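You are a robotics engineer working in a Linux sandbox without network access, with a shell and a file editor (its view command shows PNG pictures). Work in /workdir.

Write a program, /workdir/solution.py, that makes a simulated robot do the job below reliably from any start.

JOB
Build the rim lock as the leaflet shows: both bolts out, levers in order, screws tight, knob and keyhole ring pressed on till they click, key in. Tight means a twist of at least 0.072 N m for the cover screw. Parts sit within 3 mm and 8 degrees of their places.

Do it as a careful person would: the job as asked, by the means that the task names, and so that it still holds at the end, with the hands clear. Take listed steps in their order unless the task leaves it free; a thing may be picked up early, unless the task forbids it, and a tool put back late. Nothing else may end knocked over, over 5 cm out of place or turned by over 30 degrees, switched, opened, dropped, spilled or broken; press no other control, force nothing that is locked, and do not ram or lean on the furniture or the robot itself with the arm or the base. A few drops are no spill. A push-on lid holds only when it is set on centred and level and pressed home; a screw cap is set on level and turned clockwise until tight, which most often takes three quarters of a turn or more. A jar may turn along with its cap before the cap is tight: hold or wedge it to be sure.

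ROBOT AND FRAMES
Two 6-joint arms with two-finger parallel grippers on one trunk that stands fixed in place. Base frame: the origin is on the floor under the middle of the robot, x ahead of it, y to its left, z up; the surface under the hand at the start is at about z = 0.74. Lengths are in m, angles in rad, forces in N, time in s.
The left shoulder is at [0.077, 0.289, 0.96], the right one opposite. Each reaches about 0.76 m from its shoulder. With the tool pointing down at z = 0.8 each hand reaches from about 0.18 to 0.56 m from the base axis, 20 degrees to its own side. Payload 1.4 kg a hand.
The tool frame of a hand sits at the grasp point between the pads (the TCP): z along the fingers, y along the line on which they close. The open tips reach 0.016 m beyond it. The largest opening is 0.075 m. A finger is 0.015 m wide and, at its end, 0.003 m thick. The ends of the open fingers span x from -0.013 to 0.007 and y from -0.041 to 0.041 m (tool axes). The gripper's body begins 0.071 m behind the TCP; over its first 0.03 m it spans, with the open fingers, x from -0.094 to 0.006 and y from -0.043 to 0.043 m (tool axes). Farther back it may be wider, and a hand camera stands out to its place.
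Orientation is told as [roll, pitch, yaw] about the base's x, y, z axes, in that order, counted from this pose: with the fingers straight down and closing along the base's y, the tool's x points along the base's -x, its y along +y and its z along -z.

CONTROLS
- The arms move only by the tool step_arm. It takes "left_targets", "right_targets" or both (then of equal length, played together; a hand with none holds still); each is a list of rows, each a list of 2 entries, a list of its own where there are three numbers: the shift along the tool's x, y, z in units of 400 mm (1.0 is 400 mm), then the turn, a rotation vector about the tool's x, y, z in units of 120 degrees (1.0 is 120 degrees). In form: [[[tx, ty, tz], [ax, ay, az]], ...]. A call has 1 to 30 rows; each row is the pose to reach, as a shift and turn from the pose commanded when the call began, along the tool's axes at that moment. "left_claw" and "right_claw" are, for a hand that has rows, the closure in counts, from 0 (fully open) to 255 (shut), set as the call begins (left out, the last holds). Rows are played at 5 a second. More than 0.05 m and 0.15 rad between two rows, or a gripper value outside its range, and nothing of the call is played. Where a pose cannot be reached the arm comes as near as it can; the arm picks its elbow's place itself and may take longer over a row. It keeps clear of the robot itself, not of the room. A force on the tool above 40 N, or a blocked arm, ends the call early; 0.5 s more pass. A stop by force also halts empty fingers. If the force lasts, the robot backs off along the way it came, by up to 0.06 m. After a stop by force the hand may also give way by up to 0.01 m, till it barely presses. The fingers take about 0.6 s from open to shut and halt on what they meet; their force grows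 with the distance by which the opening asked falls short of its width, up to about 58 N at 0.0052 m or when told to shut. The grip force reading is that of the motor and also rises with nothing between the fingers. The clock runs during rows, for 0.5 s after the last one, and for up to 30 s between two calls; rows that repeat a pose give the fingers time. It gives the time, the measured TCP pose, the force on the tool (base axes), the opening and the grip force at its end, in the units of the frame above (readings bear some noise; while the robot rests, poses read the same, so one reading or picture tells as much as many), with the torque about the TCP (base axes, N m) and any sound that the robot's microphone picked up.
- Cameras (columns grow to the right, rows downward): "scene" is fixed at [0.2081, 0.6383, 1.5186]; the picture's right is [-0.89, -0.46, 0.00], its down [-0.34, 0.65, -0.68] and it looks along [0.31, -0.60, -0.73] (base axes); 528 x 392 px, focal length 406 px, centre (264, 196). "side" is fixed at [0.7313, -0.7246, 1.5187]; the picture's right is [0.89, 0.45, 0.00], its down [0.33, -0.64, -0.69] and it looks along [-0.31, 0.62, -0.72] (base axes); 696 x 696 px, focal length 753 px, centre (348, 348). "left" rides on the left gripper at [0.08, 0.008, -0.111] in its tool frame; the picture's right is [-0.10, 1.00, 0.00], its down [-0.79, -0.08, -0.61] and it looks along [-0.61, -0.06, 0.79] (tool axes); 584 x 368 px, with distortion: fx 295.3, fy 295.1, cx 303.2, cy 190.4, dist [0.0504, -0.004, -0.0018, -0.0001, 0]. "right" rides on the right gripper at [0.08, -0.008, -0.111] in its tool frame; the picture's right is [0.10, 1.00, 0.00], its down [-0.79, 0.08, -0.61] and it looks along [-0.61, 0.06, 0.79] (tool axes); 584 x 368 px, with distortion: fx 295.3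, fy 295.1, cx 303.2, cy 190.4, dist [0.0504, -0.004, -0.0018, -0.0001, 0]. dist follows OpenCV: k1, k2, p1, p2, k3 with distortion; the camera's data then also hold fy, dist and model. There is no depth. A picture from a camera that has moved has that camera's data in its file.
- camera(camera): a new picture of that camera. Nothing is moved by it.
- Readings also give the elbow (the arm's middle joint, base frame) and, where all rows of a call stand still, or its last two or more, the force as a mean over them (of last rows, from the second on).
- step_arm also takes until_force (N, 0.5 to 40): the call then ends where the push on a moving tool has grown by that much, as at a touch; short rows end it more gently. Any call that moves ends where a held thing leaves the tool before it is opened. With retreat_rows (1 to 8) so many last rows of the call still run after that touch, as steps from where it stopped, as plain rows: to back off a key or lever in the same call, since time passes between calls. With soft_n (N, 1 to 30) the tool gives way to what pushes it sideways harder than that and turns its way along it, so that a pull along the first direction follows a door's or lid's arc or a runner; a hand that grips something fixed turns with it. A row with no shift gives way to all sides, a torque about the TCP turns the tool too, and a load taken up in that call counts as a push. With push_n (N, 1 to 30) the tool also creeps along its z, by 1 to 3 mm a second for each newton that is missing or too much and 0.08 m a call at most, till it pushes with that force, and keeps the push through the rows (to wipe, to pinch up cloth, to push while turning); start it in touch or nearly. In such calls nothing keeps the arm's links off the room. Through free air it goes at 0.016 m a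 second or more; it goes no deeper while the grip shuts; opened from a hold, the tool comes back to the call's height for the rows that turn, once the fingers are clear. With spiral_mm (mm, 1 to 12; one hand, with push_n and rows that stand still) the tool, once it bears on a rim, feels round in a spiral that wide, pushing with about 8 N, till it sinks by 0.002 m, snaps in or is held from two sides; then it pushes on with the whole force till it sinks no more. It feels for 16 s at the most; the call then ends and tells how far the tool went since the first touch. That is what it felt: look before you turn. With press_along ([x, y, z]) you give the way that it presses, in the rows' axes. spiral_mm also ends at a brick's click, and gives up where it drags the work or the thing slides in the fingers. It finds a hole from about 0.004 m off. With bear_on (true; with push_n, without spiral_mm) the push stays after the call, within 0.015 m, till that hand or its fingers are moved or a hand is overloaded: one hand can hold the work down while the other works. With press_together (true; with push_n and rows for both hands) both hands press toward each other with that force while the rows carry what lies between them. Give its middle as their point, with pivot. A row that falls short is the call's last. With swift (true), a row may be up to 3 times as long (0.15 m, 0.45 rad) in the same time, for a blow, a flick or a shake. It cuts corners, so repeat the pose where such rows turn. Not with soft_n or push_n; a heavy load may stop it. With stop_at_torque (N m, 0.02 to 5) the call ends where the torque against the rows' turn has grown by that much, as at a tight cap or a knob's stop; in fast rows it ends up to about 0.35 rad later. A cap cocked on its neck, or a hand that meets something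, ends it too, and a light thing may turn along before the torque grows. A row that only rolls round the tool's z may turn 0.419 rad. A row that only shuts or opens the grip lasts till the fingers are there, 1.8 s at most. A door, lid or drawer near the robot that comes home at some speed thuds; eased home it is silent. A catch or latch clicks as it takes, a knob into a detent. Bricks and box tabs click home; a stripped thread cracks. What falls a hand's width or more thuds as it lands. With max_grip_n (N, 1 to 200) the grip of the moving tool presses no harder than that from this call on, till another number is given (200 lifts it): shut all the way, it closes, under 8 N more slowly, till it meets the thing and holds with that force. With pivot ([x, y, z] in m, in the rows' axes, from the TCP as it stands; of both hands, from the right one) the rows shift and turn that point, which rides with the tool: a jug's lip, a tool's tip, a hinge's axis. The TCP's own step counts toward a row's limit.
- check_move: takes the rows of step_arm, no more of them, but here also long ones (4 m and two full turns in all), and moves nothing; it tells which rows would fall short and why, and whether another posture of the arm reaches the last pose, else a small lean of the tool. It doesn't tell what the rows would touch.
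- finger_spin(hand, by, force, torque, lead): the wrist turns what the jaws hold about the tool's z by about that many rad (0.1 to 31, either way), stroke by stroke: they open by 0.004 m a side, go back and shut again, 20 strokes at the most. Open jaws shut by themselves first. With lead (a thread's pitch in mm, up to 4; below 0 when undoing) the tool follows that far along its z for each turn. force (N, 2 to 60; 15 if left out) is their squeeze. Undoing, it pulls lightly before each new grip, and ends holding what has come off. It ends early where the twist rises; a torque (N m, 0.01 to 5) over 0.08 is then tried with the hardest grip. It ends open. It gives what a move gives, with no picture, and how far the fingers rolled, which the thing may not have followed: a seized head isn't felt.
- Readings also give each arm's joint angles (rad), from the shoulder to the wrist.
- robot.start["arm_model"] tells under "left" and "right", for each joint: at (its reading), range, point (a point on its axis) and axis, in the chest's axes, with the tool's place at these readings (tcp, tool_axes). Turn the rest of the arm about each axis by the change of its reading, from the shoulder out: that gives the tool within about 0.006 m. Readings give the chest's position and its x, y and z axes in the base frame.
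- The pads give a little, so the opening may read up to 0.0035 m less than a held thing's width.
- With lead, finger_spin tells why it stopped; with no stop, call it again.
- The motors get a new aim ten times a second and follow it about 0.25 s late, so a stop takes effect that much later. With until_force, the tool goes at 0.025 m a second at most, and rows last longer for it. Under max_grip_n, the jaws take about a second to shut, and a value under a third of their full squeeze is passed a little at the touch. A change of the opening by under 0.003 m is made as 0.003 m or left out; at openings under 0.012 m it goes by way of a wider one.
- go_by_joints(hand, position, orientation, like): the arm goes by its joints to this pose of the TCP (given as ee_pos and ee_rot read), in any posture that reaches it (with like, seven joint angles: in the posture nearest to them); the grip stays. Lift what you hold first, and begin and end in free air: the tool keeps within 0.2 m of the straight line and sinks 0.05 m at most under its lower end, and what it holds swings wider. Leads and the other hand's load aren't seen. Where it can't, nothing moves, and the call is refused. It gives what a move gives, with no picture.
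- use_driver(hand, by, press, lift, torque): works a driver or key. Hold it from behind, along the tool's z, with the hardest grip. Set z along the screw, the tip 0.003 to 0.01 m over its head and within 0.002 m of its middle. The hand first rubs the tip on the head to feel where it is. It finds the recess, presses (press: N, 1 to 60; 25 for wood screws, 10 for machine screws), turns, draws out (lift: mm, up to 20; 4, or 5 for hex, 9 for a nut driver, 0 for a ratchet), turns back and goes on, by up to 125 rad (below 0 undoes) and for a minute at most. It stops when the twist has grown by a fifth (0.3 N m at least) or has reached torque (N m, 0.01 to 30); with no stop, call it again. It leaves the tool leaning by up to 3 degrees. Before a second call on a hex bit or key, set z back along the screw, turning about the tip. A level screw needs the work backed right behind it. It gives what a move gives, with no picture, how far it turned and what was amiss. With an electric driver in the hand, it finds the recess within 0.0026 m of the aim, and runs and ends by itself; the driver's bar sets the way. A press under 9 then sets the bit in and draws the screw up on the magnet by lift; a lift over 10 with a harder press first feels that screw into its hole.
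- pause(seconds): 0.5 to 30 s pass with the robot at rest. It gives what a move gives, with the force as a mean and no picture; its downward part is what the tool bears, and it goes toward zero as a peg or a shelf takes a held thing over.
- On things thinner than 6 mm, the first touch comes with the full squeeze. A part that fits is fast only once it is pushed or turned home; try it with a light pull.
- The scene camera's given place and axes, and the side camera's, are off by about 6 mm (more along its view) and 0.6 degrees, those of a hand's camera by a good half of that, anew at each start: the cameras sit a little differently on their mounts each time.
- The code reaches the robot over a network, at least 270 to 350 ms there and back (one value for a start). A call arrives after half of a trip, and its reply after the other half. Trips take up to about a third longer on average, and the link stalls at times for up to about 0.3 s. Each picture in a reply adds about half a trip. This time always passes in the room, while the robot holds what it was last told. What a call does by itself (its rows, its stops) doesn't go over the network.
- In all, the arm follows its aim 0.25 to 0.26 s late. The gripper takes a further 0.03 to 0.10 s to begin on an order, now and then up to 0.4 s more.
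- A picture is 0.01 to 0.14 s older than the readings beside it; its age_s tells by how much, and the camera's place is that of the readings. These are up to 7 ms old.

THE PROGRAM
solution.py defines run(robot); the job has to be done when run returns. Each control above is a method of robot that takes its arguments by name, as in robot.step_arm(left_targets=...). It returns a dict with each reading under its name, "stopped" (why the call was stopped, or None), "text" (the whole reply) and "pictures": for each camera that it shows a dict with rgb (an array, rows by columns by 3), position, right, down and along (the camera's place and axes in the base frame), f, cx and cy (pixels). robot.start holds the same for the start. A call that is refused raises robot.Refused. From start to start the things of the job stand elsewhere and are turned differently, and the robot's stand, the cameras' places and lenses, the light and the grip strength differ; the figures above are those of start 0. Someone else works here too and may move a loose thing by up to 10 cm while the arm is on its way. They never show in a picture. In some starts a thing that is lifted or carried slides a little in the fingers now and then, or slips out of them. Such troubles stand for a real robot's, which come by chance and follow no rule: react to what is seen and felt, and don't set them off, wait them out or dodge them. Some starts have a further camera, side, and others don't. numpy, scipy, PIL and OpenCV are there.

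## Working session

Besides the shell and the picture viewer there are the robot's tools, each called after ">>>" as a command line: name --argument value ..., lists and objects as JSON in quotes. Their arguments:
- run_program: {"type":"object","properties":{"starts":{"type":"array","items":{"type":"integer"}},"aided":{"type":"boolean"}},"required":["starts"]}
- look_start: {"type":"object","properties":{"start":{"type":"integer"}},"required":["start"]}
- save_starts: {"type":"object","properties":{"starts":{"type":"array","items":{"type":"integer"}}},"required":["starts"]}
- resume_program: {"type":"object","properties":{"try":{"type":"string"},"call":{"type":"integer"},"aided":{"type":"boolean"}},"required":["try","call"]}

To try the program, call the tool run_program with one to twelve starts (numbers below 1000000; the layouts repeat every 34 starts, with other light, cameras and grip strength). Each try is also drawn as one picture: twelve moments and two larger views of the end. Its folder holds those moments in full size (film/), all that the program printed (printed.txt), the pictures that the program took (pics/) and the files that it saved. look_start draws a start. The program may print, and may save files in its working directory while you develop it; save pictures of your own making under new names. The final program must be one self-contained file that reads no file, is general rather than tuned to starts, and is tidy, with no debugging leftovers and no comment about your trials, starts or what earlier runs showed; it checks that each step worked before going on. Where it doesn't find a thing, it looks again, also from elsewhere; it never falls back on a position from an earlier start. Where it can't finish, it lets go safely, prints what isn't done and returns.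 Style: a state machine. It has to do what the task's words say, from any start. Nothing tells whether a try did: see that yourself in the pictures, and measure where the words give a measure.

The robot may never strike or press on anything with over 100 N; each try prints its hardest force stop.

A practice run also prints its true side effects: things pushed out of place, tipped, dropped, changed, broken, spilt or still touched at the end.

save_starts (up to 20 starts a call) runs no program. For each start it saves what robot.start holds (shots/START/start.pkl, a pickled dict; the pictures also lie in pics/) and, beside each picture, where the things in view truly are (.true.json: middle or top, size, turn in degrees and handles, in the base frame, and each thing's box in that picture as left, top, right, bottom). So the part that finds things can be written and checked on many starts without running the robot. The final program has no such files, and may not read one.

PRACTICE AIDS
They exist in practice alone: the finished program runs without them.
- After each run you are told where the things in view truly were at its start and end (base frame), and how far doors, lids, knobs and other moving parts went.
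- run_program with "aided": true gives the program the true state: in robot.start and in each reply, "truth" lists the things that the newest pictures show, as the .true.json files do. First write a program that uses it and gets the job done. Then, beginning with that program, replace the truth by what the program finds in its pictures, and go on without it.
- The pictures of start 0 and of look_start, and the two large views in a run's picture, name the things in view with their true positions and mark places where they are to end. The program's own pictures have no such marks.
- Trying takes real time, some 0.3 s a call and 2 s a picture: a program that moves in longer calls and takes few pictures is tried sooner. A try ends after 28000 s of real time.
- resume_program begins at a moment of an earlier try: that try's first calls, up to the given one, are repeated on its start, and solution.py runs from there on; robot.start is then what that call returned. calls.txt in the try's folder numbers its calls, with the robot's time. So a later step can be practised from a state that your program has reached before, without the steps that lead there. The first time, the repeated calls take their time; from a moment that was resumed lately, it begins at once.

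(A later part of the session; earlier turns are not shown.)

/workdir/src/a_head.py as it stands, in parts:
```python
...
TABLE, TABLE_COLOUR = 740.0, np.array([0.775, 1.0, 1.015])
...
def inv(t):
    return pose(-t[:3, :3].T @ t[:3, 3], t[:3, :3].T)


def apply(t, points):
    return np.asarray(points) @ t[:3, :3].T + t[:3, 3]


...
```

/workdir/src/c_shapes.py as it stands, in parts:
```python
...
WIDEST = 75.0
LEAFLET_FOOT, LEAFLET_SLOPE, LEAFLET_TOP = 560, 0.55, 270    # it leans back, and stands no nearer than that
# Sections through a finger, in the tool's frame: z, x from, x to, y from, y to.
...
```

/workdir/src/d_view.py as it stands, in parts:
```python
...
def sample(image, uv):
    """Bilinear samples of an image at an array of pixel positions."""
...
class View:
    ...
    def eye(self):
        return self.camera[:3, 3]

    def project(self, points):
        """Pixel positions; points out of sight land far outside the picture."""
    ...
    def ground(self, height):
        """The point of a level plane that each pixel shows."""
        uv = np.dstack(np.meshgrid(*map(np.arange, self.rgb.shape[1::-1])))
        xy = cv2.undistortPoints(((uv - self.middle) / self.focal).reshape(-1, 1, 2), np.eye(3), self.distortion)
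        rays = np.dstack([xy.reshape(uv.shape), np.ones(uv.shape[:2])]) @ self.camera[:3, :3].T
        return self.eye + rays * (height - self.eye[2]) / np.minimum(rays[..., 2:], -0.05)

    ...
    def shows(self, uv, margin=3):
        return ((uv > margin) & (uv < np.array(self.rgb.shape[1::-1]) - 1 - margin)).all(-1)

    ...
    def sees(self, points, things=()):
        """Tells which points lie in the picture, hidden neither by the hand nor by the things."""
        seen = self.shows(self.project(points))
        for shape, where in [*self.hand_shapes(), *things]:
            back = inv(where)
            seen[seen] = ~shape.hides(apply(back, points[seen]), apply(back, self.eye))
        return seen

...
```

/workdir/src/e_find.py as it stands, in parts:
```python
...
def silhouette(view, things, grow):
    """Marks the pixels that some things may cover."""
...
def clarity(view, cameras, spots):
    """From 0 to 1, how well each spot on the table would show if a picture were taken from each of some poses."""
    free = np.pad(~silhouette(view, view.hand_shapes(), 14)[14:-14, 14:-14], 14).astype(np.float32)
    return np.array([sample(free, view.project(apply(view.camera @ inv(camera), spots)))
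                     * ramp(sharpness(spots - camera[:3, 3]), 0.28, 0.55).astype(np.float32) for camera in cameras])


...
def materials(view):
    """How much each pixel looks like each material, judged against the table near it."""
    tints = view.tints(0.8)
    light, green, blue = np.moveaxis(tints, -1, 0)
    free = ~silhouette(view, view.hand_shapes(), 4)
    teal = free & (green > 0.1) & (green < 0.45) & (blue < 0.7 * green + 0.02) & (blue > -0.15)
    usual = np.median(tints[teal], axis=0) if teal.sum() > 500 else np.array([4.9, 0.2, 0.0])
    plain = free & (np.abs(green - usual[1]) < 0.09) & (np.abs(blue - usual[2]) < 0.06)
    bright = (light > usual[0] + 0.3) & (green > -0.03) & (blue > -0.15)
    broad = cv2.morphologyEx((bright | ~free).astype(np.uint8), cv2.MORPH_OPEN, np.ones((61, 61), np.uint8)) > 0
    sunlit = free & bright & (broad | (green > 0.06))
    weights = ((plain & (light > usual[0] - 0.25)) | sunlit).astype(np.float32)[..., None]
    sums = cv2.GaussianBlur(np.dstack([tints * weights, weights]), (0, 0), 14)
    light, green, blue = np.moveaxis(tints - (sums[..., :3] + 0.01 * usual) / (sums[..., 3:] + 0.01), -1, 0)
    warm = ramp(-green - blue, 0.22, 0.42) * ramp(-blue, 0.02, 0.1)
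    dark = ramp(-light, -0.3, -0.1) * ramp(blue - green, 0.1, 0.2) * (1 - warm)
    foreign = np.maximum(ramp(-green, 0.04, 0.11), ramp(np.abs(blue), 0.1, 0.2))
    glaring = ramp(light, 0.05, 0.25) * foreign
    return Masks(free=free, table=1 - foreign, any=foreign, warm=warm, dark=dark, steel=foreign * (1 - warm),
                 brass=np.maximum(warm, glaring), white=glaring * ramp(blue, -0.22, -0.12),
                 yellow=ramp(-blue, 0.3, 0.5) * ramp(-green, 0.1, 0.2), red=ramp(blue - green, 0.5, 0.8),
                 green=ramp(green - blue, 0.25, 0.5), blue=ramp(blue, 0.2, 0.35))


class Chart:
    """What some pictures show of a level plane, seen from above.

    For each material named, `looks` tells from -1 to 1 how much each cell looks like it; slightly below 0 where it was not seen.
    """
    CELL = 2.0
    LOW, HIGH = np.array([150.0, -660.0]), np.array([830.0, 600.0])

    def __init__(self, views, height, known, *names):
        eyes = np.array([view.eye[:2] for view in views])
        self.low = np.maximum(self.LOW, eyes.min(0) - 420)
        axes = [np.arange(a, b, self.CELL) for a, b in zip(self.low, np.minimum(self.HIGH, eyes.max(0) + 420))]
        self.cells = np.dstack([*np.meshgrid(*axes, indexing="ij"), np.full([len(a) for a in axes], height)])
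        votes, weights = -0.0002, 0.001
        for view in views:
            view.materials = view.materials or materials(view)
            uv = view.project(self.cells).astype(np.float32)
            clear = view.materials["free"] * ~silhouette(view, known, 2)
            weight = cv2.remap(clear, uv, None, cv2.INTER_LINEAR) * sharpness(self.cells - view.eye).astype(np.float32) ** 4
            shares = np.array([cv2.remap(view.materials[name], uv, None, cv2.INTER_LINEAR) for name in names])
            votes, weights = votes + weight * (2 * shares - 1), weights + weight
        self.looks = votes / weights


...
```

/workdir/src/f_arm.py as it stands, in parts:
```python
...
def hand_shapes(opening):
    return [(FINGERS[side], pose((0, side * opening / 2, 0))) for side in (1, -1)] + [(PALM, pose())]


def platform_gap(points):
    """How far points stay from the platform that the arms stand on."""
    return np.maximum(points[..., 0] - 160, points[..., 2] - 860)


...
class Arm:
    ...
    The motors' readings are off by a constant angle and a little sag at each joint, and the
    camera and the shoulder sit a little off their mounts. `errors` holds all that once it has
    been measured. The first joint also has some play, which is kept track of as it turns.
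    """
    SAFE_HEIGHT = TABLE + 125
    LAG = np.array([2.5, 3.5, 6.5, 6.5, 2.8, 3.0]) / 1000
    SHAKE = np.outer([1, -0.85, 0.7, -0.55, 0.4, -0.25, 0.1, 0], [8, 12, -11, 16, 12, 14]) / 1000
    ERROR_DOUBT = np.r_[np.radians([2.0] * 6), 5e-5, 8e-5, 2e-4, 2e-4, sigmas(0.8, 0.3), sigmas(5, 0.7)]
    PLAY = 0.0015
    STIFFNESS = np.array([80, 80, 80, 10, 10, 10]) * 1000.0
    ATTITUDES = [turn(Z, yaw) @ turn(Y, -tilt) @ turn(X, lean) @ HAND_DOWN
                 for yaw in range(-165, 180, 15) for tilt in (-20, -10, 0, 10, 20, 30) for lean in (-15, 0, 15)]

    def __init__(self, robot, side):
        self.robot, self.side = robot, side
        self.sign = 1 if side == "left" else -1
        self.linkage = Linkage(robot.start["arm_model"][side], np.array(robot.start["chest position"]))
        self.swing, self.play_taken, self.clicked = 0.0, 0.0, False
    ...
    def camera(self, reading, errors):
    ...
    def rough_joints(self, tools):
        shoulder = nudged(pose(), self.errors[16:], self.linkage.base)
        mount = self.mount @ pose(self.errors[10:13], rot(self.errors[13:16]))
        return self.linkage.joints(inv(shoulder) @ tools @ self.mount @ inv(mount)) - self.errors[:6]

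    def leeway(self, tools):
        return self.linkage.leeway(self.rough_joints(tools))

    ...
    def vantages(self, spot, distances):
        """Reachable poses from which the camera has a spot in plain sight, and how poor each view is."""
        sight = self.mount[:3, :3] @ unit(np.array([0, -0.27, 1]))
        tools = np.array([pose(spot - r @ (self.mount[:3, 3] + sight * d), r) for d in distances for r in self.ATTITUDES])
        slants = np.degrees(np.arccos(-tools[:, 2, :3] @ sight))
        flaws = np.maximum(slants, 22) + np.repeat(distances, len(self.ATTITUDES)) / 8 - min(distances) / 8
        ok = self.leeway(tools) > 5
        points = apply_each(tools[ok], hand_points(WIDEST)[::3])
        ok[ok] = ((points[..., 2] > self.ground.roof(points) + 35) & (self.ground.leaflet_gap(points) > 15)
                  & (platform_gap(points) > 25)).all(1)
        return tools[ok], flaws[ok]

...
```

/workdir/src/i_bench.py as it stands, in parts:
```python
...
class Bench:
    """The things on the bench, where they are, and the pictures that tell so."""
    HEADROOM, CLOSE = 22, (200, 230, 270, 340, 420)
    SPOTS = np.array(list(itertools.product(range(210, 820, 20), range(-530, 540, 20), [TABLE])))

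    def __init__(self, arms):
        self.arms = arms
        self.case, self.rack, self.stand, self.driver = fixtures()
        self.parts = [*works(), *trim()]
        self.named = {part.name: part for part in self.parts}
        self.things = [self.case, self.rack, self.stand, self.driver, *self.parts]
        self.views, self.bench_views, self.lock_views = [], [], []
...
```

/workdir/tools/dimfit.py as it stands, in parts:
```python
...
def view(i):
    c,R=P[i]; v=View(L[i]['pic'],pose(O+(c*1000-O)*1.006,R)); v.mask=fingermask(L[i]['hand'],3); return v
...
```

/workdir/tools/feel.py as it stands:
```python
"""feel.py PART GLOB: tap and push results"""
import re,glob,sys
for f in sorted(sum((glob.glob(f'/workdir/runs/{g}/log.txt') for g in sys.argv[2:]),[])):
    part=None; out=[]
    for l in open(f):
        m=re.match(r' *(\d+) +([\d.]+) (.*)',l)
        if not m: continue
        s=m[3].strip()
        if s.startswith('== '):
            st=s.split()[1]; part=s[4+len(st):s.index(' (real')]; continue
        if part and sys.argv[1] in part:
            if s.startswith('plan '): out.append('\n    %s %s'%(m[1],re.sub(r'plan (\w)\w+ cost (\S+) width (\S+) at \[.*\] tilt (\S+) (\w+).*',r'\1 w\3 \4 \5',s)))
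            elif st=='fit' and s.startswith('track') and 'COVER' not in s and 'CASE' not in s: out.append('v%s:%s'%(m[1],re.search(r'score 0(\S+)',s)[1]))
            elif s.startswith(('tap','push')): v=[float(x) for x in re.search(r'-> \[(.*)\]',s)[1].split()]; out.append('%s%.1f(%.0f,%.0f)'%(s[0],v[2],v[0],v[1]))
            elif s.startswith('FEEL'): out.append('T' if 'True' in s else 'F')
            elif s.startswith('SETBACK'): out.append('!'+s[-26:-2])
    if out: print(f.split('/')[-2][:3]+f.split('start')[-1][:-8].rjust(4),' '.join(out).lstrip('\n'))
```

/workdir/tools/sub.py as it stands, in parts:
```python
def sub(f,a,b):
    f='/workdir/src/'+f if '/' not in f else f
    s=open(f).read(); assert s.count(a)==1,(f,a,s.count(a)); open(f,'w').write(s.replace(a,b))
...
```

```bash
cd /workdir && cat tools/sub.py dev/wrap.py dev/x10.py tools/mk.py tools/cache.py tools/plans.py
```

```text
def sub(f,a,b):
    f='/workdir/src/'+f if '/' not in f else f
    s=open(f).read(); assert s.count(a)==1,(f,a,s.count(a)); open(f,'w').write(s.replace(a,b))
def cut(f,start,end,new):
    """replaces from `start` up to (not including) `end`"""
    f='/workdir/src/'+f if '/' not in f else f
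    s=open(f).read(); assert s.count(start)==1,(f,start,s.count(start)); i=s.index(start); j=s.index(end,i+1) if end else len(s); open(f,'w').write(s[:i]+new+s[j:])


# ================================================================ development wrapper
import zlib, pickle, time, io, os, traceback
VERBOSE = False; _T0 = time.time()
_TRIM = __import__('ctypes').CDLL('libc.so.6').malloc_trim
class Tap:
    def __init__(s, robot, calls=0): s.r, s.start, s.calls, s.t, s.last = robot, robot.start, calls, 0.0, None
    def __getattr__(s, name):
        def call(**kw):
            _TRIM(0); out = getattr(s.r, name)(**kw); s.calls += 1; s.t = out.get('time', s.t); s.last = out
            odd = [l for l in out.get('text', '').split('\n') if l and not l.startswith(('left_', 'right_', 'chest', 'time', 'stops so far', 'left joints allow', 'right joints allow'))]
            if odd and name != 'camera': say('   <%s %s> %s' % (name, {k: v for k, v in kw.items() if 'targets' not in k and k != 'press_along'}, ' | '.join(odd)[:500]), {k: out[k] for k in out if 'sound' in k})
            return out
        return call
_LOG = open('log.txt', 'w'); _EV = open('events.pkl', 'wb'); _TAP = [None]; _JOB = [None]; _N = [0]
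def say(*a):
    t = _TAP[0]; print('%4d %6.1f' % (t.calls, t.t), *a, file=_LOG, flush=True)
def f1(v): return '[' + ' '.join('%.1f' % x for x in v) + ']'
def tw(t): return f1(t[:3]) + f1(np.degrees(t[3:]))
def _name(shape): return next((k for k, v in globals().items() if v is shape), None)
def _rec(v): return dict(vid=v.vid, origin=getattr(v, 'origin', None), picture=dict(v.picture, rgb=None), camera=v.camera, side=v.arm.side, opening=v.opening, mount=v.arm.mount, reading=v.reading)
def _vid(v):
    pickle.dump(('view', _rec(v)), _EV); return v.vid
_look = Arm.look
def look(self):
    v = _look(self); v.vid, v.opening = _TAP[0].calls, self.opening; return v
Arm.look = look
_scene = lambda d: {t.name: w for t, w in d.items()}
_add, _examine, _convincing, _suspects = Hunt.add, Hunt.examine, Hunt.convincing, Hunt.suspects
def add(self, view, before=None):
    pickle.dump(('add', self.part.name, _vid(view), before and _vid(before), before and _scene(before.scene), {t.name: t.where for t in self.bench.things}, _TAP[0].calls), _EV); _EV.flush()
    self.views = getattr(self, 'views', []) + [view.vid]
    return _add(self, view, before)
def examine(self, spot):
    say('   EXAMINE', f1(spot)); self.fits = []; r = _examine(self, spot)
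    pickle.dump(('examine', self.part.name, list(getattr(self, 'views', [])), spot, self.part.where, self.fits, _TAP[0].calls), _EV); _EV.flush()
    say('   fits', ' '.join('%.2f' % s for s, _ in self.fits), 'views', getattr(self, 'views', [])[-8:], '->', r, r and (f1(self.part.middle), 'tumbled' * self.part.tumbled, 'up', np.round(self.part.where[2, :3], 2))); return r
_hfit = Hunt.fit
def hfit(self, views, guess):
    r = _hfit(self, views, guess); self.fits.append(r); return r
def convincing(self, score, agreement):
    say('   CONVINCING', self.part.name, 'score %.2f agreement %.2f' % (score, agreement)); return _convincing(self, score, agreement)
def suspects(self, last):
    r = _suspects(self, last); say('   suspects', *[f1(s[:2]) for s in r[:6]], 'last', f1(last)); return r
Hunt.add, Hunt.examine, Hunt.convincing, Hunt.suspects, Hunt.fit = add, examine, convincing, suspects, hfit
_step = Job.step
def step(self, state):
    def traced():
        try: return state()
        except Exception as e:
            say('SETBACK', state.__name__, self.part and self.part.name, repr(e) if isinstance(e, Setback) else traceback.format_exc()); raise
    traced.__name__ = state.__name__
    return _step(self, traced)
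Job.step = step
_press = Arm.press
def press(self):
    t = self.tool; _press(self); say('    pressed', self.clicked, tw(twist_between(t, self.tool, 10 * Z)))
Arm.press = press
_tp = Arm.try_play
def try_play(self, aims, **k):
    r = _tp(self, aims, **k); F = np.array(self.reply[self.side + '_wrist_force'])
    if np.linalg.norm(F) > 12: say('      force', f1(F))
    return r
Arm.try_play = try_play
def _fit(kind, views, shape, others, guess, found, score):
    ids = [_vid(v) for v in views]
    pickle.dump(('fit', kind, ids, _name(shape), [(_name(s), w) for s, w in others], guess, found, score, _TAP[0].calls), _EV); _EV.flush()
    say('   %s v%s %s score %.2f moved %s' % (kind, ids, _name(shape), score, tw(twist_between(guess, found, shape.centre))))
_track = track
def track(match, guess, *a, **k):
    s, f = _track(match, guess, *a, **k); _fit('track', match.views, match.shape, match.others, guess, f, s); return s, f
_ease = Arm.ease
def ease(self, target, *onward, **k):
    _ease(self, target, *onward, **k); say('      ease', 'onward' * bool(onward), tw(twist_between((target, *onward)[-1], self.tool, TIPS)))
Arm.ease = ease
_land = Arm.land
def land(self, target, *a):
    c = _TAP[0].calls; _land(self, target, *a); say('    landed in', _TAP[0].calls - c, tw(twist_between(target, self.tool, 16 * Z)), a[2:] and a[2])
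Arm.land = land
_tap, _push, _feel, _line = Hold.tap, Hold.push, Hold.feel_in, Hold.line_up
def tap(self, home, spot, rim, swing):
    r = _tap(self, home, spot, rim, swing); say('     tap', f1(spot), 'rim %.1f swing %.1f' % (rim, swing), '->', f1(r)); return r
def push(self, home, start):
    r = _push(self, home, start); say('     push ->', f1(r)); return r
def feel_in(self, home):
    c = _TAP[0].calls; r = _feel(self, home); say('    FEEL', self.part.name, r, 'calls', _TAP[0].calls - c, tw(twist_between(home, self.where, self.part.tip))); return r
def line_up(self, home):
    c = _TAP[0].calls; _line(self, home); say('    lined up in', _TAP[0].calls - c, f1(self.offset(home) @ home[:3, :3]))
Hold.tap, Hold.push, Hold.feel_in, Hold.line_up = tap, push, feel_in, line_up
_travel = Arm.travel
def travel(self, target):
    t = _TAP[0].t; _travel(self, target); say('    travel %s %.1f s' % (self.side, _TAP[0].t - t), tw(twist_between(target, self.tool, (0, 0, 0))))
Arm.travel = travel
_so = Arm.set_opening
def set_opening(self, width, *a):
    t = self.tool; _so(self, width, *a); say('    opening %s %.1f -> %.1f' % (self.side, width, self.opening), 'tool went', f1((self.tool - t)[:3, 3]))
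Arm.set_opening = set_opening
_cb = colour_balance
def colour_balance(rgb): return np.ones(3, np.float32) if rgb is None else _cb(rgb)
KEEP = ('where', 'tumbled', 'fitted', 'failed_grips', 'fast')
def snapshot(job, state):
    b = job.bench; things = b.things
    d = dict(start=dict(_TAP[0].start), state=state.__name__, part=job.part and job.part.name, calls=_TAP[0].calls,
             arms=[{k: v for k, v in vars(a).items() if k not in ('robot', 'linkage', 'reply', 'ground')} for a in b.arms],
             things={t.name: {k: getattr(t, k) for k in KEEP if hasattr(t, k)} for t in things},
             bench={k: v for k, v in vars(b).items() if k in ('rounds',)}, clutter=b.clutter and vars(b.clutter))
    if d['clutter'] and not os.path.exists('clutter.pkl'): pickle.dump({k: v if k == 'low' else np.clip(v, 0, 40).astype(np.int8) for k, v in d['clutter'].items()}, open('clutter.pkl', 'wb'))
    d['clutter'] = bool(d['clutter']); d['job'] = dict(last_seen=job.last_seen, setbacks=job.setbacks)
    d['refs'] = {k: [dict(_rec(v), scene=_scene(v.scene)) for v in getattr(b, k)] for k in ('bench_views', 'lock_views')}
    d['start']['pictures'] = {k: dict(p, rgb=None) for k, p in d['start']['pictures'].items()}
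    grip = lambda g: g and vars(g); side = lambda a: a and b.arms.index(a)
    if job.plan: p = job.plan; d['plan'] = (p.cost, side(p.arm), grip(p.grip), p.stop, side(p.taker), grip(p.taker_grip), p.drag)
    if job.hold: h = job.hold; d['hold'] = (side(h.arm), grip(h.grip), {k: v for k, v in vars(h).items() if k not in ('bench', 'arm', 'part', 'grip')})
    os.makedirs('snap', exist_ok=True); pickle.dump(d, open('snap/%d.pkl' % d['calls'], 'wb'))
    if d['state'] == 'fasten': pickle.dump(d, open('snap/%d.fasten' % d['calls'], 'wb'))
def restore(d, tap):
    tap.start, tap.calls = d['start'], d['calls']; job = Job(tap); b = job.bench
    for a, v in zip(b.arms, d['arms']): vars(a).update(v)
    for t in b.things: vars(t).update(d["things"].get(t.name, {}))
    vars(b).update(d['bench'])
    if d['clutter']: b.clutter = Clutter.__new__(Clutter); vars(b.clutter).update(d['clutter'])
    for a in b.arms:
        if b.clutter: a.ground = b
    vars(job).update(d.get('job', {}))
    for k, recs in d.get('refs', {}).items():
        for r in recs:
            v = View(dict(r['picture'], rgb=cv2.imdecode(r['jpg'], 1)), r['camera']); v.arm = next(a for a in b.arms if a.side == r['side'])
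            v.balance = v.arm.balance; v.vid, v.origin, v.opening, v.reading, v.shapes = r['vid'], r['origin'], r['opening'], r['reading'], hand_shapes(r['opening'])
            v.hand = [(s, inv(v.arm.mount) @ w) for s, w in v.shapes]; v.scene = {t: r["scene"].get(t.name) for t in b.things}; getattr(b, k).append(v)
    b.views = list(b.bench_views)
    job.part = d['part'] and b.named[d['part']]
    grip = lambda g: g and Grip(**{'slack': 8.0, **g}); arm = lambda k: None if k is None else b.arms[k]
    if 'plan' in d: p = d['plan']; job.plan = Plan(p[0], arm(p[1]), grip(p[2]), p[3], arm(p[4]), grip(p[5]), *p[6:])
    if 'hold' in d:
        h = job.hold = Hold.__new__(Hold); h.bench, h.arm, h.part, h.grip = b, arm(d['hold'][0]), job.part, grip(d['hold'][1]); vars(h).update(d['hold'][2])
    return job, getattr(job, d['state'])
def run(robot):
    tap = _TAP[0] = Tap(robot); Tap.Refused = robot.Refused; t0 = time.time()
    if RESUME: job, state = restore(pickle.loads(zlib.decompress(__import__('base64').b85decode(RESUME))), tap)
    else: job = Job(tap); state = job.survey
    _JOB[0] = job
    if START_STATE: state = getattr(job, START_STATE)
    while state:
        snapshot(job, state); name = state.__name__
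        if STOP(job, name): break
        say('==', name, job.part and job.part.name, '(real %.0f s, cpu %.0f s, %d MB)' % (time.time() - t0, time.process_time(), __import__('resource').getrusage(0).ru_maxrss // 1024))
        try:
            state = job.step(state) if hasattr(job, 'step') else state()
        except Exception as e:
            say(traceback.format_exc()); print('EXC', name, job.part and job.part.name, repr(e)); break
        if name == 'choose' and job.plan and job.plan.arm:
            p = job.plan; tilt = lambda T: '%.0f°' % np.degrees(np.arccos(-T[2, 2]))
            say('   plan', p.arm.side, 'cost %.1f' % p.cost, 'width', p.grip.width, 'at', f1(job.part.middle), 'tilt', tilt(job.part.where @ p.grip.tool), 'drag ' + f1(p.drag) if p.drag is not None else 'handover' if p.taker else 'relay to ' + f1(p.stop[:3, 3]) if p.stop is not None else 'direct')
    print('calls', tap.calls, 'sim %.0f' % tap.t, 'real %.0f' % (time.time() - t0), 'fitted', sum(p.fitted for p in job.bench.parts))

def screw_down(self):
    self.part.fast = True; return self.check
Job.screw_down = screw_down
_sv = Job.survey
def survey(self):
    r = _sv(self)
    for p in self.bench.parts:
        if 'lever' in p.name or p.name in ('deadbolt', 'latch', 'spring'): p.fitted = True
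    return r
Job.survey = survey
#!/usr/bin/env python3
"""mk.py [--resume RUN CALL] [--stop EXPR] [--state NAME] [--extra FILE] [--final]: builds solution.py"""
import argparse,glob,pickle,zlib,base64,cv2,os
from picfile import picfile
p=argparse.ArgumentParser(); p.add_argument('--resume',nargs=2); p.add_argument('--stop',default='False'); p.add_argument('--state'); p.add_argument('--extra'); p.add_argument('--final',action='store_true'); a=p.parse_args()
s=''.join(open(f).read() for f in sorted(glob.glob('/workdir/src/*.py')))
if not a.final:
    s=s.replace('\ndef run(robot):','\ndef final_run(robot):')+open('/workdir/dev/wrap.py').read(); blob=None
    if a.resume:
        run=a.resume[0]; d=pickle.load(open('/workdir/runs/%s/snap/%s.pkl'%tuple(a.resume),'rb'))
        if d['clutter'] is True: d['clutter']=__import__('oldclutter').upgrade(pickle.load(open(f'/workdir/runs/{run}/clutter.pkl','rb')))
        for recs in d.get('refs',{}).values():
            for r in recs:
                r['origin']=r['origin'] or run
                r['jpg']=cv2.imencode('.jpg',cv2.imread(picfile(r['origin'],r['vid']))[:,:,::-1].copy(),[cv2.IMWRITE_JPEG_QUALITY,95,cv2.IMWRITE_JPEG_SAMPLING_FACTOR,cv2.IMWRITE_JPEG_SAMPLING_FACTOR_444])[1]
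        blob=base64.b85encode(zlib.compress(pickle.dumps(d)))
    s+='RESUME = %r\nSTART_STATE = %r\nSTOP = lambda job, state: %s\n'%(blob,a.state,a.stop)
    if a.extra: s+=open(a.extra).read()
compile(s,'solution.py','exec'); open('/workdir/solution.py','w').write(s); print(len(s))
"""calibrated survey views of a run, for working on the finder offline"""
import sys; sys.path.insert(0,'/workdir/tools')
from resurvey import *
def snaps(run): return sorted(int(os.path.basename(f)[:-4]) for f in glob.glob(f'/workdir/runs/{run}/snap/*.pkl'))
def load(run):
    for c in snaps(run):
        d=pickle.load(open(f'/workdir/runs/{run}/snap/{c}.pkl','rb'))
        if d['clutter']: break
    r=R(); r.start=d['start']=pickle.load(open(f'/workdir/runs/{run}/snap/0.pkl','rb'))['start']
    for s in('left','right'): r.start['pictures'][s]['rgb']=cv2.imread(f'/workdir/runs/{run}/pics/000_{s}.png')[:,:,::-1].copy()
    B=Job(r).bench
    nominal={a.side:a.mount.copy() for a in B.arms}; A={a.side:a for a in B.arms}
    for a,v in zip(B.arms,d['arms']): a.mount,a.errors=v['mount'],v['errors']
    last=min(r['vid'] for r in d['refs']['lock_views']); bench=[r['vid'] for r in d['refs']['bench_views']]
    calls={f:c for c,f in __import__('picfile')._map(run).items()}
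    for p in pictures(run):
        p['call']=calls[p['file']]
        if p['call']>=last: break
        a=A[p['side']]; p['rgb']=cv2.imread(p['file'])[:,:,::-1].copy()
        rd=camera_pose(p)@inv(nominal[a.side]); q=a.linkage.joints(rd)[0]; a.play_taken=np.clip(a.play_taken+a.swing-q,-a.PLAY,a.PLAY); a.swing=q
        v=View(p); v.arm,v.reading,v.shapes,v.vid=a,nudged(rd,np.r_[0,0,0,Z*a.play_taken],a.linkage.base),hand_shapes(75),p['call']; a.place(v); B.views.append(v)
    B.bench_views=[v for v in B.views if v.vid in bench]; B.old={k:t['where'] for k,t in d['things'].items()}
    for t in B.things: t.where=B.old.get(t.name)
    return B
RUNS=['035_start18','035_start21','035_start23','035_start28','035_start30','036_start102','036_start104','036_start105','036_start109','036_start110','036_start113']
if __name__=='__main__':
    for run in RUNS: B=load(run); print(run,len(B.views),len(B.bench_views),[k for k,w in B.old.items() if w is None])
import sys; sys.path.insert(0,'/workdir/tools')
from snap import *
for n in map(int,sys.argv[1:]):
    B=layout(n); out=[]; t0=time.time()
    for p in B.parts:
        if p.where is not None:
            try:
                pl=Planner(B,p).best()
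                if not np.isfinite(pl.cost): raise Setback()
                kind='D%s'%pl.drag[:2].round() if pl.drag is not None else 'H' if pl.taker else 'R' if pl.stop is not None else ''
                out.append('%s:%s%s%.0f'%(p.name[:3],pl.arm.side[0],kind,pl.cost))
            except Setback as e: out.append(p.name[:3]+':XXX'); why(B,p)
        p.where=B.case.where@p.home
    print(n,' '.join(out),'%.0fs'%(time.time()-t0),flush=True)
```

```bash
cd /workdir && export OMP_NUM_THREADS=1 && nproc && ls runs | tail -40 | tr '\n' ' ' && for p in spindle key knob; do echo == $p; timeout 200 python3 tools/feel.py $p '04[4-7]_*' | cut -c1-220 | tail -24; done
```

```text
1
040_start115 040_start116 040_start117 040_start118 040_start119 040_start120 040_start121 040_start122 040_start123 044_start119 044_start120 044_start123 044_start125 044_start126 044_start127 044_start128 044_start130 044_start131 044_start132 045_start131 046_start119 046_start120 046_start123 046_start125 046_start126 046_start130 046_start132 046_start133 047_start134 047_start135 047_start136 047_start137 047_start138 047_start139 047_start140 047_start141 047_start142 047_start143 047_start144 047_start145 == spindle
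044 132     1215 l w7.7 45° direct v1237:.55 v1240:.51 t30.0(2,0) p21.0(1,-1) p10.7(1,-2) p2.3(1,-2) p-1.0(1,-2) T
045 131     830 l w7.7 8° direct v849:.31 v852:.33 t28.2(-2,0) p19.8(-2,0) p11.4(-2,1) p3.9(-2,0) p-2.2(-2,-0) T
046 119     340 r w7.7 38° direct v360:.36 v363:.41 t29.1(-1,2) p22.0(-0,1) p15.9(-0,2) p8.6(-0,2) p1.7(0,1) p0.4(0,2) T
046 123     388 r w7.7 38° direct v410:.45 v413:.44 t28.7(0,2) p20.9(0,2) p13.3(1,1) p5.5(1,2) p-0.9(1,1) T
046 125     345 l w7.7 38° direct v368:.45 v371:.45 t32.3(0,-1) t28.8(3,-1) p19.8(2,-2) p9.8(1,-3) p3.1(1,-3) p-1.3(2,-2) T
046 126     342 l w7.7 30° direct v364:.42 v367:.44 ! of the left arm's reach 
    378 l w7.7 31° direct v398:.51 v401:.41 t27.5(-2,2) p25.9(-2,-1) p25.8(-2,-4) t25.7(-1,1) t25.5(-0,1) t25.9(-1,0) F v410:.54 t27.7(-1,5) p23.3(-2,4) p23.4(-0,1) t23.4(1,1) t23.2(2,2) t23.6(-0,1) F v419:.51 t26.8(1,5)
    445 l w7.7 21° direct !ndle is not where it was 
    467 r w7.7 38° direct v491:.34 v494:.29 t28.4(-1,-1) p20.3(-0,-2) p16.1(-0,-1) p15.5(0,0) t10.7(-1,-1) p4.5(-1,-1) p-0.4(-1,-1) T
046 130     402 l w7.7 45° direct v422:.40 v425:.34 t31.0(0,1) p31.1(2,-2) t31.2(2,0) t30.7(1,0) t31.3(2,0) F v433:.33 t30.5(1,2) p30.6(2,-1) t30.1(2,3) t30.7(1,2) t30.6(3,-0) F v441:.32 t31.4(-0,-2) p30.9(1,-3) t30.7(1,
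    464 r w7.7 7° direct v484:.11 v487:.18 t25.5(-3,-1) p17.4(-4,-0) p16.8(-3,1) t16.9(-0,0) t16.4(-1,0) t16.3(1,1) F v497:.16 t29.4(-3,-2) p20.6(-4,-1) p16.4(-4,1) p16.7(-3,1) t16.3(-0,-1) t16.1(1,1) t16.1(-1,-1) F v507
    533 r w7.7 8° direct v552:.37 v555:.37 t26.2(-0,-1) p17.8(-1,-1) p9.3(-1,-1) p1.6(-1,-1) p-1.8(-1,-1) T
046 132     536 l w7.7 45° direct v559:.52 v562:.50 t32.3(0,0) t27.6(1,0) p18.4(0,-1) p9.0(0,-2) p0.6(-0,-3) p-0.8(-0,-3) T
046 133     373 l w7.7 22° direct v393:.61 v396:.58 t29.6(0,3) p22.8(-2,4) p22.1(-2,1) t22.1(-1,-1) t19.9(-2,-1) p12.7(-5,-2) p10.1(-6,-4) p10.1(-5,-7) t10.5(-2,-4) F v408:.62 t29.0(0,5) p22.2(-2,5) p22.0(-1,2) t21.7(-1,
    448 l w7.7 8° direct !ngers missed the spindle 
    476 l w8 19° handover v518:.31 v521:.31 t28.5(-1,-2) p21.6(-0,-2) p14.8(-0,-2) p6.9(-0,-3) p-0.1(-0,-3) T
047 136     902 l w7.7 45° direct v925:.55 v928:.55 t25.6(2,0) p17.0(1,-1) p7.8(1,-2) p-0.6(1,-2) T
047 137     1115 l w7.7 38° direct v1137:.30 v1140:.30 t30.0(0,1) p29.0(3,-4) t17.0(-4,5) p14.2(-2,2) p9.9(-2,0) p1.1(-4,2) p-2.3(-5,3) T !is not seen in its place 
    1180 r w7.7 26° direct v1200:.37 v1203:.36 t33.1(2,2) t33.0(2,3) t32.8(2,3) t31.6(2,3) F v1210:.33 t32.7(2,4) t32.5(2,4) t33.1(0,4) t32.5(3,2) F v1217:.32 t33.6(1,-1) t33.8(1,1) t30.9(2,3) p23.8(2,3) p18.2(3,2) p17.7
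047 139     1214 r w7.7 37° direct v1233:.55 v1236:.47 t31.3(0,0) p30.8(8,1) t30.5(3,1) t24.8(-5,-1) p18.1(-6,-2) p16.5(0,-1) p14.4(7,-0) p11.0(12,-0) p6.0(14,-1) p-0.5(16,-2) T !is not seen in its place 
    1277 r w7.7 15° direct v1295:.54 v1298:.55 t30.4(1,2) p23.3(2,-0) p15.4(2,0) p8.1(2,-0) p1.5(2,-1) p0.7(2,-1) T
047 140     905 l w7.7 0° direct !its badly in the fingers 
    933 l w7.7 0° direct v952:.25 v955:.22 t28.8(-2,0) p21.3(-1,-0) p11.6(-2,-1) p5.6(-2,-1) p0.7(-2,-2) p1.2(-2,-2) T
047 144     961 l w7.7 23° direct v984:.34 v987:.37 t29.4(-1,1) p29.0(2,-2) t29.3(-0,1) t29.1(-1,2) t28.9(-3,0) F v995:.33 t30.1(-1,3) p29.3(1,-0) t30.2(3,2) t25.6(3,-3) p17.9(3,-3) p8.9(2,-3) p0.4(3,-3) T
== key
    684 l w6 7° handover v728:.37 v731:.38 t31.4(1,1) t31.6(1,0) t26.4(-0,0) p19.3(-0,0) p12.5(-1,-0) p6.4(-0,0) p6.1(-0,1) t6.0(-0,1) F v742:.40 t20.7(-1,-1) p12.9(-0,-1) p6.6(-1,1) p6.0(-0,1) t5.9(-0,-0) t5.7(-1,0) t6.
    792 r w6 8° handover v834:.39 v837:.43 t20.2(-1,-0) p11.1(-0,0) p2.5(-0,0) p-0.5(-0,0) T
046 130     717 r w32 7° direct v736:.62 v739:.62 t3.2(1,-0) t0.6(-0,1) p0.5(-0,1) T 
    826 l w6 45° handover v872:.63 v875:.63 t20.4(-1,-0) p13.0(-2,-0) p4.1(-2,-0) p-1.3(-1,0) T
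046 132     642 r w32 7° direct v664:.53 v667:.60 t1.6(1,-0) p1.7(1,-0) T 
    762 l w6 45° handover v810:.58 v813:.52 t19.1(-0,-1) p9.6(-1,-0) p0.1(-0,-0) T
046 133     570 r w32 15° direct v591:.70 v594:.73 t3.1(0,2) t0.2(-1,-1) T 
    682 r w6 31° handover v729:.45 v732:.44 t26.5(1,-0) t26.4(-0,-2) t26.2(0,-1) t26.4(0,-1) F v739:.49 t25.7(2,0) t25.4(2,1) t25.6(-0,1) t26.3(3,-2) F v746:.50 t25.5(0,-2) t25.4(1,-4) t25.1(3,2) t25.2(1,1) F v753:.50 t2
    778 l w6 23° handover v818:.55 v821:.54 t19.4(-1,-2) p11.0(-2,-1) p5.4(-2,-1) p0.5(-0,-1) p0.5(-0,-1) T
047 136     980 r w32 7° direct v1002:.61 v1005:.59 t0.6(-0,-0) p0.1(-0,1) T 
    1092 l w6 8° handover v1137:.51 v1140:.47 t22.5(-0,-0) p17.2(-0,0) p8.3(-0,0) p2.5(0,1) p2.6(-0,2) T
047 137     1286 r w32 22° direct !ring is not where it was 
    1312 r w0.0 38° drag 
    1334 r w32 45° direct v1353:.54 v1356:.60 t4.5(2,1) t4.2(-0,2) t4.3(0,2) t4.3(1,-0) F v1363:.39 t3.9(2,1) t3.9(2,2) t3.6(-1,2) t3.7(2,1) F v1370:.42 t1.4(-2,-3) p1.4(-3,-4) T 
    1452 l w6 38° handover v1501:.58 v1504:.57 t22.1(-1,-2) p15.0(-1,-1) p7.3(-1,-2) p0.4(-0,-2) T
047 139     1349 r w32 8° direct v1367:.57 v1370:.61 t-0.4(1,-1) T 
    1517 r w6 37° handover ! fingers as it should be 
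    1559 r w6 23° handover v1608:.47 v1611:.51 t30.2(7,-0) t25.6(4,4) p25.1(6,3) t25.3(6,3) t25.2(5,3) F v1619:.51 t25.3(6,2) t25.1(6,2) t25.0(6,4) t24.8(7,2) F v1626:.53 t25.4(6,2) t25.4(6,0) t25.6(6,4) t24.9(5,4) F v16
    1660 l w6 0° handover v1701:.39 v1704:.37 t20.7(-0,-1) p12.9(-0,-1) p4.8(0,-1) p0.0(0,-0) T
047 140     1033 r w32 15° direct v1054:.69 v1057:.69 t0.0(-0,-0) T 
    1155 l w6 12° handover v1201:.50 v1204:.51 t20.8(-0,1) p12.8(-0,0) p6.0(-1,-0) p3.7(-0,1) p3.5(-0,1) T
047 144     1049 r w32 7° direct v1069:.49 v1072:.45 t5.5(2,0) t5.5(2,2) t2.7(0,-0) p2.6(0,-0) t2.4(-0,0) T 
    1173 l w6 45° handover v1221:.53 v1224:.45 t18.7(-1,-3) p9.4(0,-3) p0.6(1,-3) p-2.1(2,-2) T !is not seen in its place 
    1268 l w3.6 9° direct v1289:.51 v1292:.54 t20.7(-1,-0) p12.8(-0,-1) p3.0(0,-0) p-0.5(-0,-0) T
== knob
044 119     1097 r w48.8 22° direct !knob is not where it was 
    1120 r w48.8 15° direct v1140:.37 v1143:.34 t13.3(-0,-1) p2.4(-2,-1) p-1.9(-1,1) T
044 131     852 l w48.8 7° direct v873:.50 v876:.46 t21.8(3,-2) t18.2(0,-0) p9.9(0,0) p2.7(-0,-1) p2.6(-0,-1) T
045 131     954 l w48.8 7° direct v973:.38 v976:.45 t22.1(3,-1) t22.0(2,-1) t22.1(2,-1) t21.7(1,-2) F v983:.42 t22.0(3,0) t21.7(1,0) t21.4(0,-1) t21.9(4,-2) F v990:.42 t21.3(0,-4) t21.0(1,-2) t21.9(4,-0) t21.3(0,1) F v99
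046 119     487 r w48.8 15° direct v508:.62 v511:.64 t21.6(1,2) t17.2(-1,-0) p8.7(-2,-0) p3.1(0,-0) p2.8(0,-1) T
046 123     518 l w41.3 64° relay 
    544 r w48.8 8° direct v566:.58 v569:.59 t21.3(3,-0) t21.4(1,-0) t21.2(1,1) t16.9(-1,0) p7.8(-2,-0) p2.8(-1,1) p2.4(-0,2) T
046 125     548 l w48.8 38° direct v569:.60 v572:.56 t21.5(2,-1) t13.9(-4,2) p6.4(-4,1) p3.3(-3,-0) p3.2(-3,-1) T
046 126     630 l w48.8 30° direct v651:.58 v654:.62 t12.6(-0,3) p1.8(1,2) p1.2(1,2) T
046 130     769 l w48.8 45° direct v788:.43 v791:.41 t22.7(3,-0) t22.1(1,2) t22.1(2,-0) t14.4(-2,4) p7.8(-3,4) p2.7(-3,3) p3.1(-3,2) T
046 132     698 l w48.8 45° direct v719:.50 v722:.52 t20.7(0,0) t21.4(0,-0) t21.1(0,-0) t21.7(-0,-1) F v729:.52 t21.2(1,1) t14.1(-3,5) p8.2(-4,4) p9.9(-4,2) T
046 133     623 l w48.8 7° direct v644:.69 v647:.67 t20.3(2,0) t15.1(-1,1) p8.1(-2,0) p1.8(-2,-1) p1.8(-2,-2) T
047 136     1036 l w48.8 45° direct v1058:.43 v1061:.47 t12.8(-3,2) p4.8(-3,1) p2.4(-2,1) p2.9(-1,1) T
047 137     1398 l w48.8 37° direct v1418:.40 v1421:.50 t14.1(-3,1) p3.9(-3,2) p2.3(-3,1) p2.0(-3,1) T
047 139     1401 l w48.8 37° direct v1421:.60 v1424:.52 t21.6(4,1) t21.6(4,1) t22.2(4,1) t22.3(5,-1) F v1431:.52 t21.8(4,2) t22.3(5,1) t21.7(3,3) t22.9(6,-0) F v1438:.53 t22.1(5,-2) t22.5(3,-2) t22.3(5,1) t22.3(2,3) F v1
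    1459 l w48.8 37° direct v1481:.57 v1484:.52 t22.1(5,1) t21.4(4,1) t13.7(2,5) p5.4(3,6) p3.2(2,4) p3.2(2,4) T
047 140     1084 l w48.8 15° direct v1105:.66 v1108:.64 t21.8(-2,-2) t21.6(-1,-1) t22.5(1,-1) t22.3(-1,-1) F v1115:.65 t22.0(1,-0) t21.3(-0,1) t21.3(-4,0) t21.7(1,-2) F v1122:.65 t21.9(-3,-4) t22.0(-2,-2) t19.1(1,3) p10.
047 144     1109 l w48.8 30° direct v1132:.64 v1135:.65 t23.0(3,-2) t22.6(1,-0) t23.0(2,-1) t22.7(-0,-1) F v1142:.62 t14.8(-1,3) p7.2(-2,3) p3.3(-3,2) p3.0(-2,2) T
```

```bash
cd /workdir && cp -r src bak/src_0220 && cat > /tmp/e1.py <<'EOF'
import sys; sys.path.insert(0,'/workdir/tools')
from sub import *
# ---- platform
sub('c_shapes.py','''LEAFLET_FOOT, LEAFLET_SLOPE''','''PLATFORM_FRONT, PLATFORM_LEVELS = 170, (770, 858)    # the slab that the arms stand on overhangs the table
LEAFLET_FOOT, LEAFLET_SLOPE''')
sub('d_view.py','''def colour_balance(rgb):''','''def past_platform(points, eye):
    """Tells which points the platform does not hide from an eye."""
    rise = np.maximum(eye[2] - points[..., 2], 1)
    return np.all([points[..., 0] + np.clip((level - points[..., 2]) / rise, 0, 1) * (eye[0] - points[..., 0])
                   > PLATFORM_FRONT + 4 for level in PLATFORM_LEVELS], axis=0) | (points[..., 2] > PLATFORM_LEVELS[1])


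def colour_balance(rgb):''')
sub('d_view.py','''hidden neither by the hand nor by the things."""
        seen = self.shows(self.project(points))''','''hidden neither by the robot nor by the things."""
        seen = self.shows(self.project(points)) & past_platform(points, self.eye)''')
sub('e_find.py','''    return np.array([sample(free, view.project(apply(view.camera @ inv(camera), spots)))
''','''    return np.array([sample(free, view.project(apply(view.camera @ inv(camera), spots))) * past_platform(spots, camera[:3, 3])
''')
sub('e_find.py','''    free = ~silhouette(view, view.hand_shapes(), 4)
''','''    free = ~silhouette(view, view.hand_shapes(), 4) & past_platform(view.ground(TABLE), view.eye)
''')
sub('d_view.py','''        uv = np.dstack(np.meshgrid(*map(np.arange, self.rgb.shape[1::-1])))
        xy = cv2.undistortPoints(((uv - self.middle) / self.focal).reshape(-1, 1, 2), np.eye(3), self.distortion)
        rays = np.dstack([xy.reshape(uv.shape), np.ones(uv.shape[:2])]) @ self.camera[:3, :3].T
''','''        rays = pixel_rays(self.rgb.shape[1::-1], *map(tuple, (self.middle, self.focal, self.distortion))) @ self.camera[:3, :3].T
''')
sub('d_view.py','''def past_platform(points, eye):''','''@functools.cache
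def pixel_rays(size, middle, focal, distortion):
    """The line of sight of each pixel, in the camera's axes."""
    uv = np.dstack(np.meshgrid(*map(np.arange, size)))
    xy = cv2.undistortPoints(((uv - middle) / focal).reshape(-1, 1, 2), np.eye(3), np.array(distortion))
    return np.dstack([xy.reshape(uv.shape), np.ones(uv.shape[:2])]).astype(np.float32)


def past_platform(points, eye):''')
sub('f_arm.py','''    return np.maximum(points[..., 0] - 160, points[..., 2] - 860)''','''    return np.maximum(points[..., 0] - PLATFORM_FRONT, points[..., 2] - PLATFORM_LEVELS[1])''')
sub('f_arm.py','''        ok = self.leeway(tools) > 5
''','''        ok = (self.leeway(tools) > 5) & (self.rough_joints(tools)[:, 1] > self.FOLDED)
''')
sub('f_arm.py','''    PLAY = 0.0015
''','''    PLAY, FOLDED = 0.0015, np.radians(-30)
''')
sub('i_bench.py','''itertools.product(range(210, 820, 20), range''','''itertools.product(range(170, 820, 20), range''')
sub('e_find.py','''np.array([150.0, -660.0])''','''np.array([130.0, -660.0])''')
EOF
python3 /tmp/e1.py && python3 --version && cat tools/snap.py tools/resurvey.py tools/oldclutter.py | head -120
```

```text
Python 3.13.15
from layouts import *
def load_snap(run,call):
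    d=pickle.load(open(f'/workdir/runs/{run}/snap/{call}.pkl','rb')); r=R(); r.start=d['start']; job=Job(r); b=job.bench
    for a,v in zip(b.arms,d['arms']): vars(a).update(v)
    for t in b.things: vars(t).update(d["things"].get(t.name,{}))
    if d['clutter'] is True: d['clutter']=__import__('oldclutter').upgrade(pickle.load(open(f'/workdir/runs/{run}/clutter.pkl','rb')))
    if d['clutter']: b.clutter=Clutter.__new__(Clutter); vars(b.clutter).update(d['clutter'])
    for a in b.arms:
        if b.clutter: a.ground=b
    job.d=d; return job
def why(B,p):
    P=Planner(B,p)
    for arm in B.arms:
        T=p.where@P.tools; rise=30*way_in(T); ok=np.isfinite(P.own); n0=ok.sum(); l0=arm.leeway(T); l1=arm.leeway(moved(T,rise))
        ok0=ok&(l0>2); ok&=np.isfinite(P.reach_costs(arm,T,rise)); pts=hand_at(T,P.widths+P.slacks)
        ok2=ok&((pts[...,2]-MARGIN).min(1)>TABLE-.5); ok3=ok2&(B.clutter.leaflet_gap(pts)>MARGIN).all(1)&(platform_gap(pts)>25).all(1); c=P.pick_costs(arm,p.where)
        print(' ',p.name,p.middle.round(),arm.side,'own',n0,'reach',ok0.sum(),ok.sum(),'table',ok2.sum(),'leaflet',ok3.sum(),'free',np.isfinite(c).sum(),'home',np.isfinite(P.home[arm]).sum(),'best leeway %.1f'%np.where(np.isfinite(P.own),l0,-9).max())
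import sys; sys.path.insert(0,'/workdir/tools')
from snap import *
import json
def pictures(run):
    out=[]
    for f in sorted(glob.glob(f'/workdir/runs/{run}/pics/*.json'),key=lambda f:int(os.path.basename(f).split('_')[0])):
        b=os.path.basename(f)[:-5]; k,side=b.split('_')[:2]
        if int(k) and side in('left','right'):
            p=json.load(open(f)); p['file']=f[:-4]+'png'; p['side']=side; p['call']=int(k); out.append(p)
    return out
def resurvey(run,keep=None):
    d=pickle.load(open(f'/workdir/runs/{run}/snap/0.pkl','rb')); r=R(); r.start=d['start']; B=Job(r).bench; P=pictures(run)
    nominal={a.side:a.mount.copy() for a in B.arms}
    def look(a):
        p=P.pop(0); assert p['side']==a.side; p['rgb']=cv2.imread(p['file'])[:,:,::-1].copy()
        rd=camera_pose(p)@inv(nominal[a.side]); q=a.linkage.joints(rd)[0]; a.play_taken=np.clip(a.play_taken+a.swing-q,-a.PLAY,a.PLAY); a.swing=q
        a.reading=nudged(rd,np.r_[0,0,0,Z*a.play_taken],a.linkage.base)
        v=View(p); v.arm,v.reading,v.shapes=a,a.reading,hand_shapes(75); a.place(v); return v
    for a in B.arms:
        a.look=lambda a=a:look(a); a.travel=a.set_opening=a.park=lambda *x:None
    cal=B.calibrate
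    def calibrate(s): B.last=s; cal(s)
    B.calibrate=calibrate
    B.look_twice=lambda *x:[]
    while B.clutter is None:
        try: B.survey()
        except Setback as e: print(e)
    return B
def save_sightings(run):
    B=resurvey(run); T=[B.case,B.rack,B.stand,*B.parts]
    pickle.dump(([(a.mount,a.errors) for a in B.arms],{t.name:t.where for t in T},[(B.arms.index(s.view.arm),s.view.reading,s.thing.name,s.seen,s.weight) for s in B.last]),open(f'/workdir/runs/{run}/sight.pkl','wb'))
def load_sightings(run):
    d=pickle.load(open(f'/workdir/runs/{run}/snap/0.pkl','rb')); r=R(); r.start=d['start']; B=Job(r).bench; A,W,SS=pickle.load(open(f'/workdir/runs/{run}/sight.pkl','rb'))
    T={t.name:t for t in [B.case,B.rack,B.stand,*B.parts]}
    for a,(m,e) in zip(B.arms,A): a.mount,a.errors=m,np.r_[e,np.zeros(len(Arm.ERROR_DOUBT)-len(e))]
    for k,w in W.items(): T[k].where=w
    S=[]
    for i,rd,k,seen,w in SS:
        s=Sighting.__new__(Sighting); s.view=R(); s.view.arm,s.view.reading=B.arms[i],rd; s.thing,s.seen,s.weight=T[k],seen,w; S.append(s)
    return B,S
if __name__=='__main__':
    for run in sys.argv[1:]: t=time.time(); save_sightings(run); print(run,time.time()-t,flush=True)
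import numpy as np
from scipy import ndimage
def upgrade(c):
    if 'distances' in c: return c
    taken=c['to_any']<=0; x=c['low'][0]+2.0*np.arange(taken.shape[0])[:,None]+0*taken; y=c['low'][1]+2.0*np.arange(taken.shape[1])[None]+0*taken
    leaflet=ndimage.binary_opening(taken&(x>560)&(np.abs(y)<500),np.ones((12,50))); foot=ndimage.minimum_filter1d(np.where(leaflet,x,np.inf).min(0),25)
    h=np.where(leaflet,np.minimum((x-foot)/.55,270),-1); h[-1]=270
    return dict(low=c['low'],distances=np.array([np.clip(ndimage.distance_transform_edt(~s)*2,0,40) for s in (taken,*[h>=l for l in range(0,271,12)])],np.int8))
```

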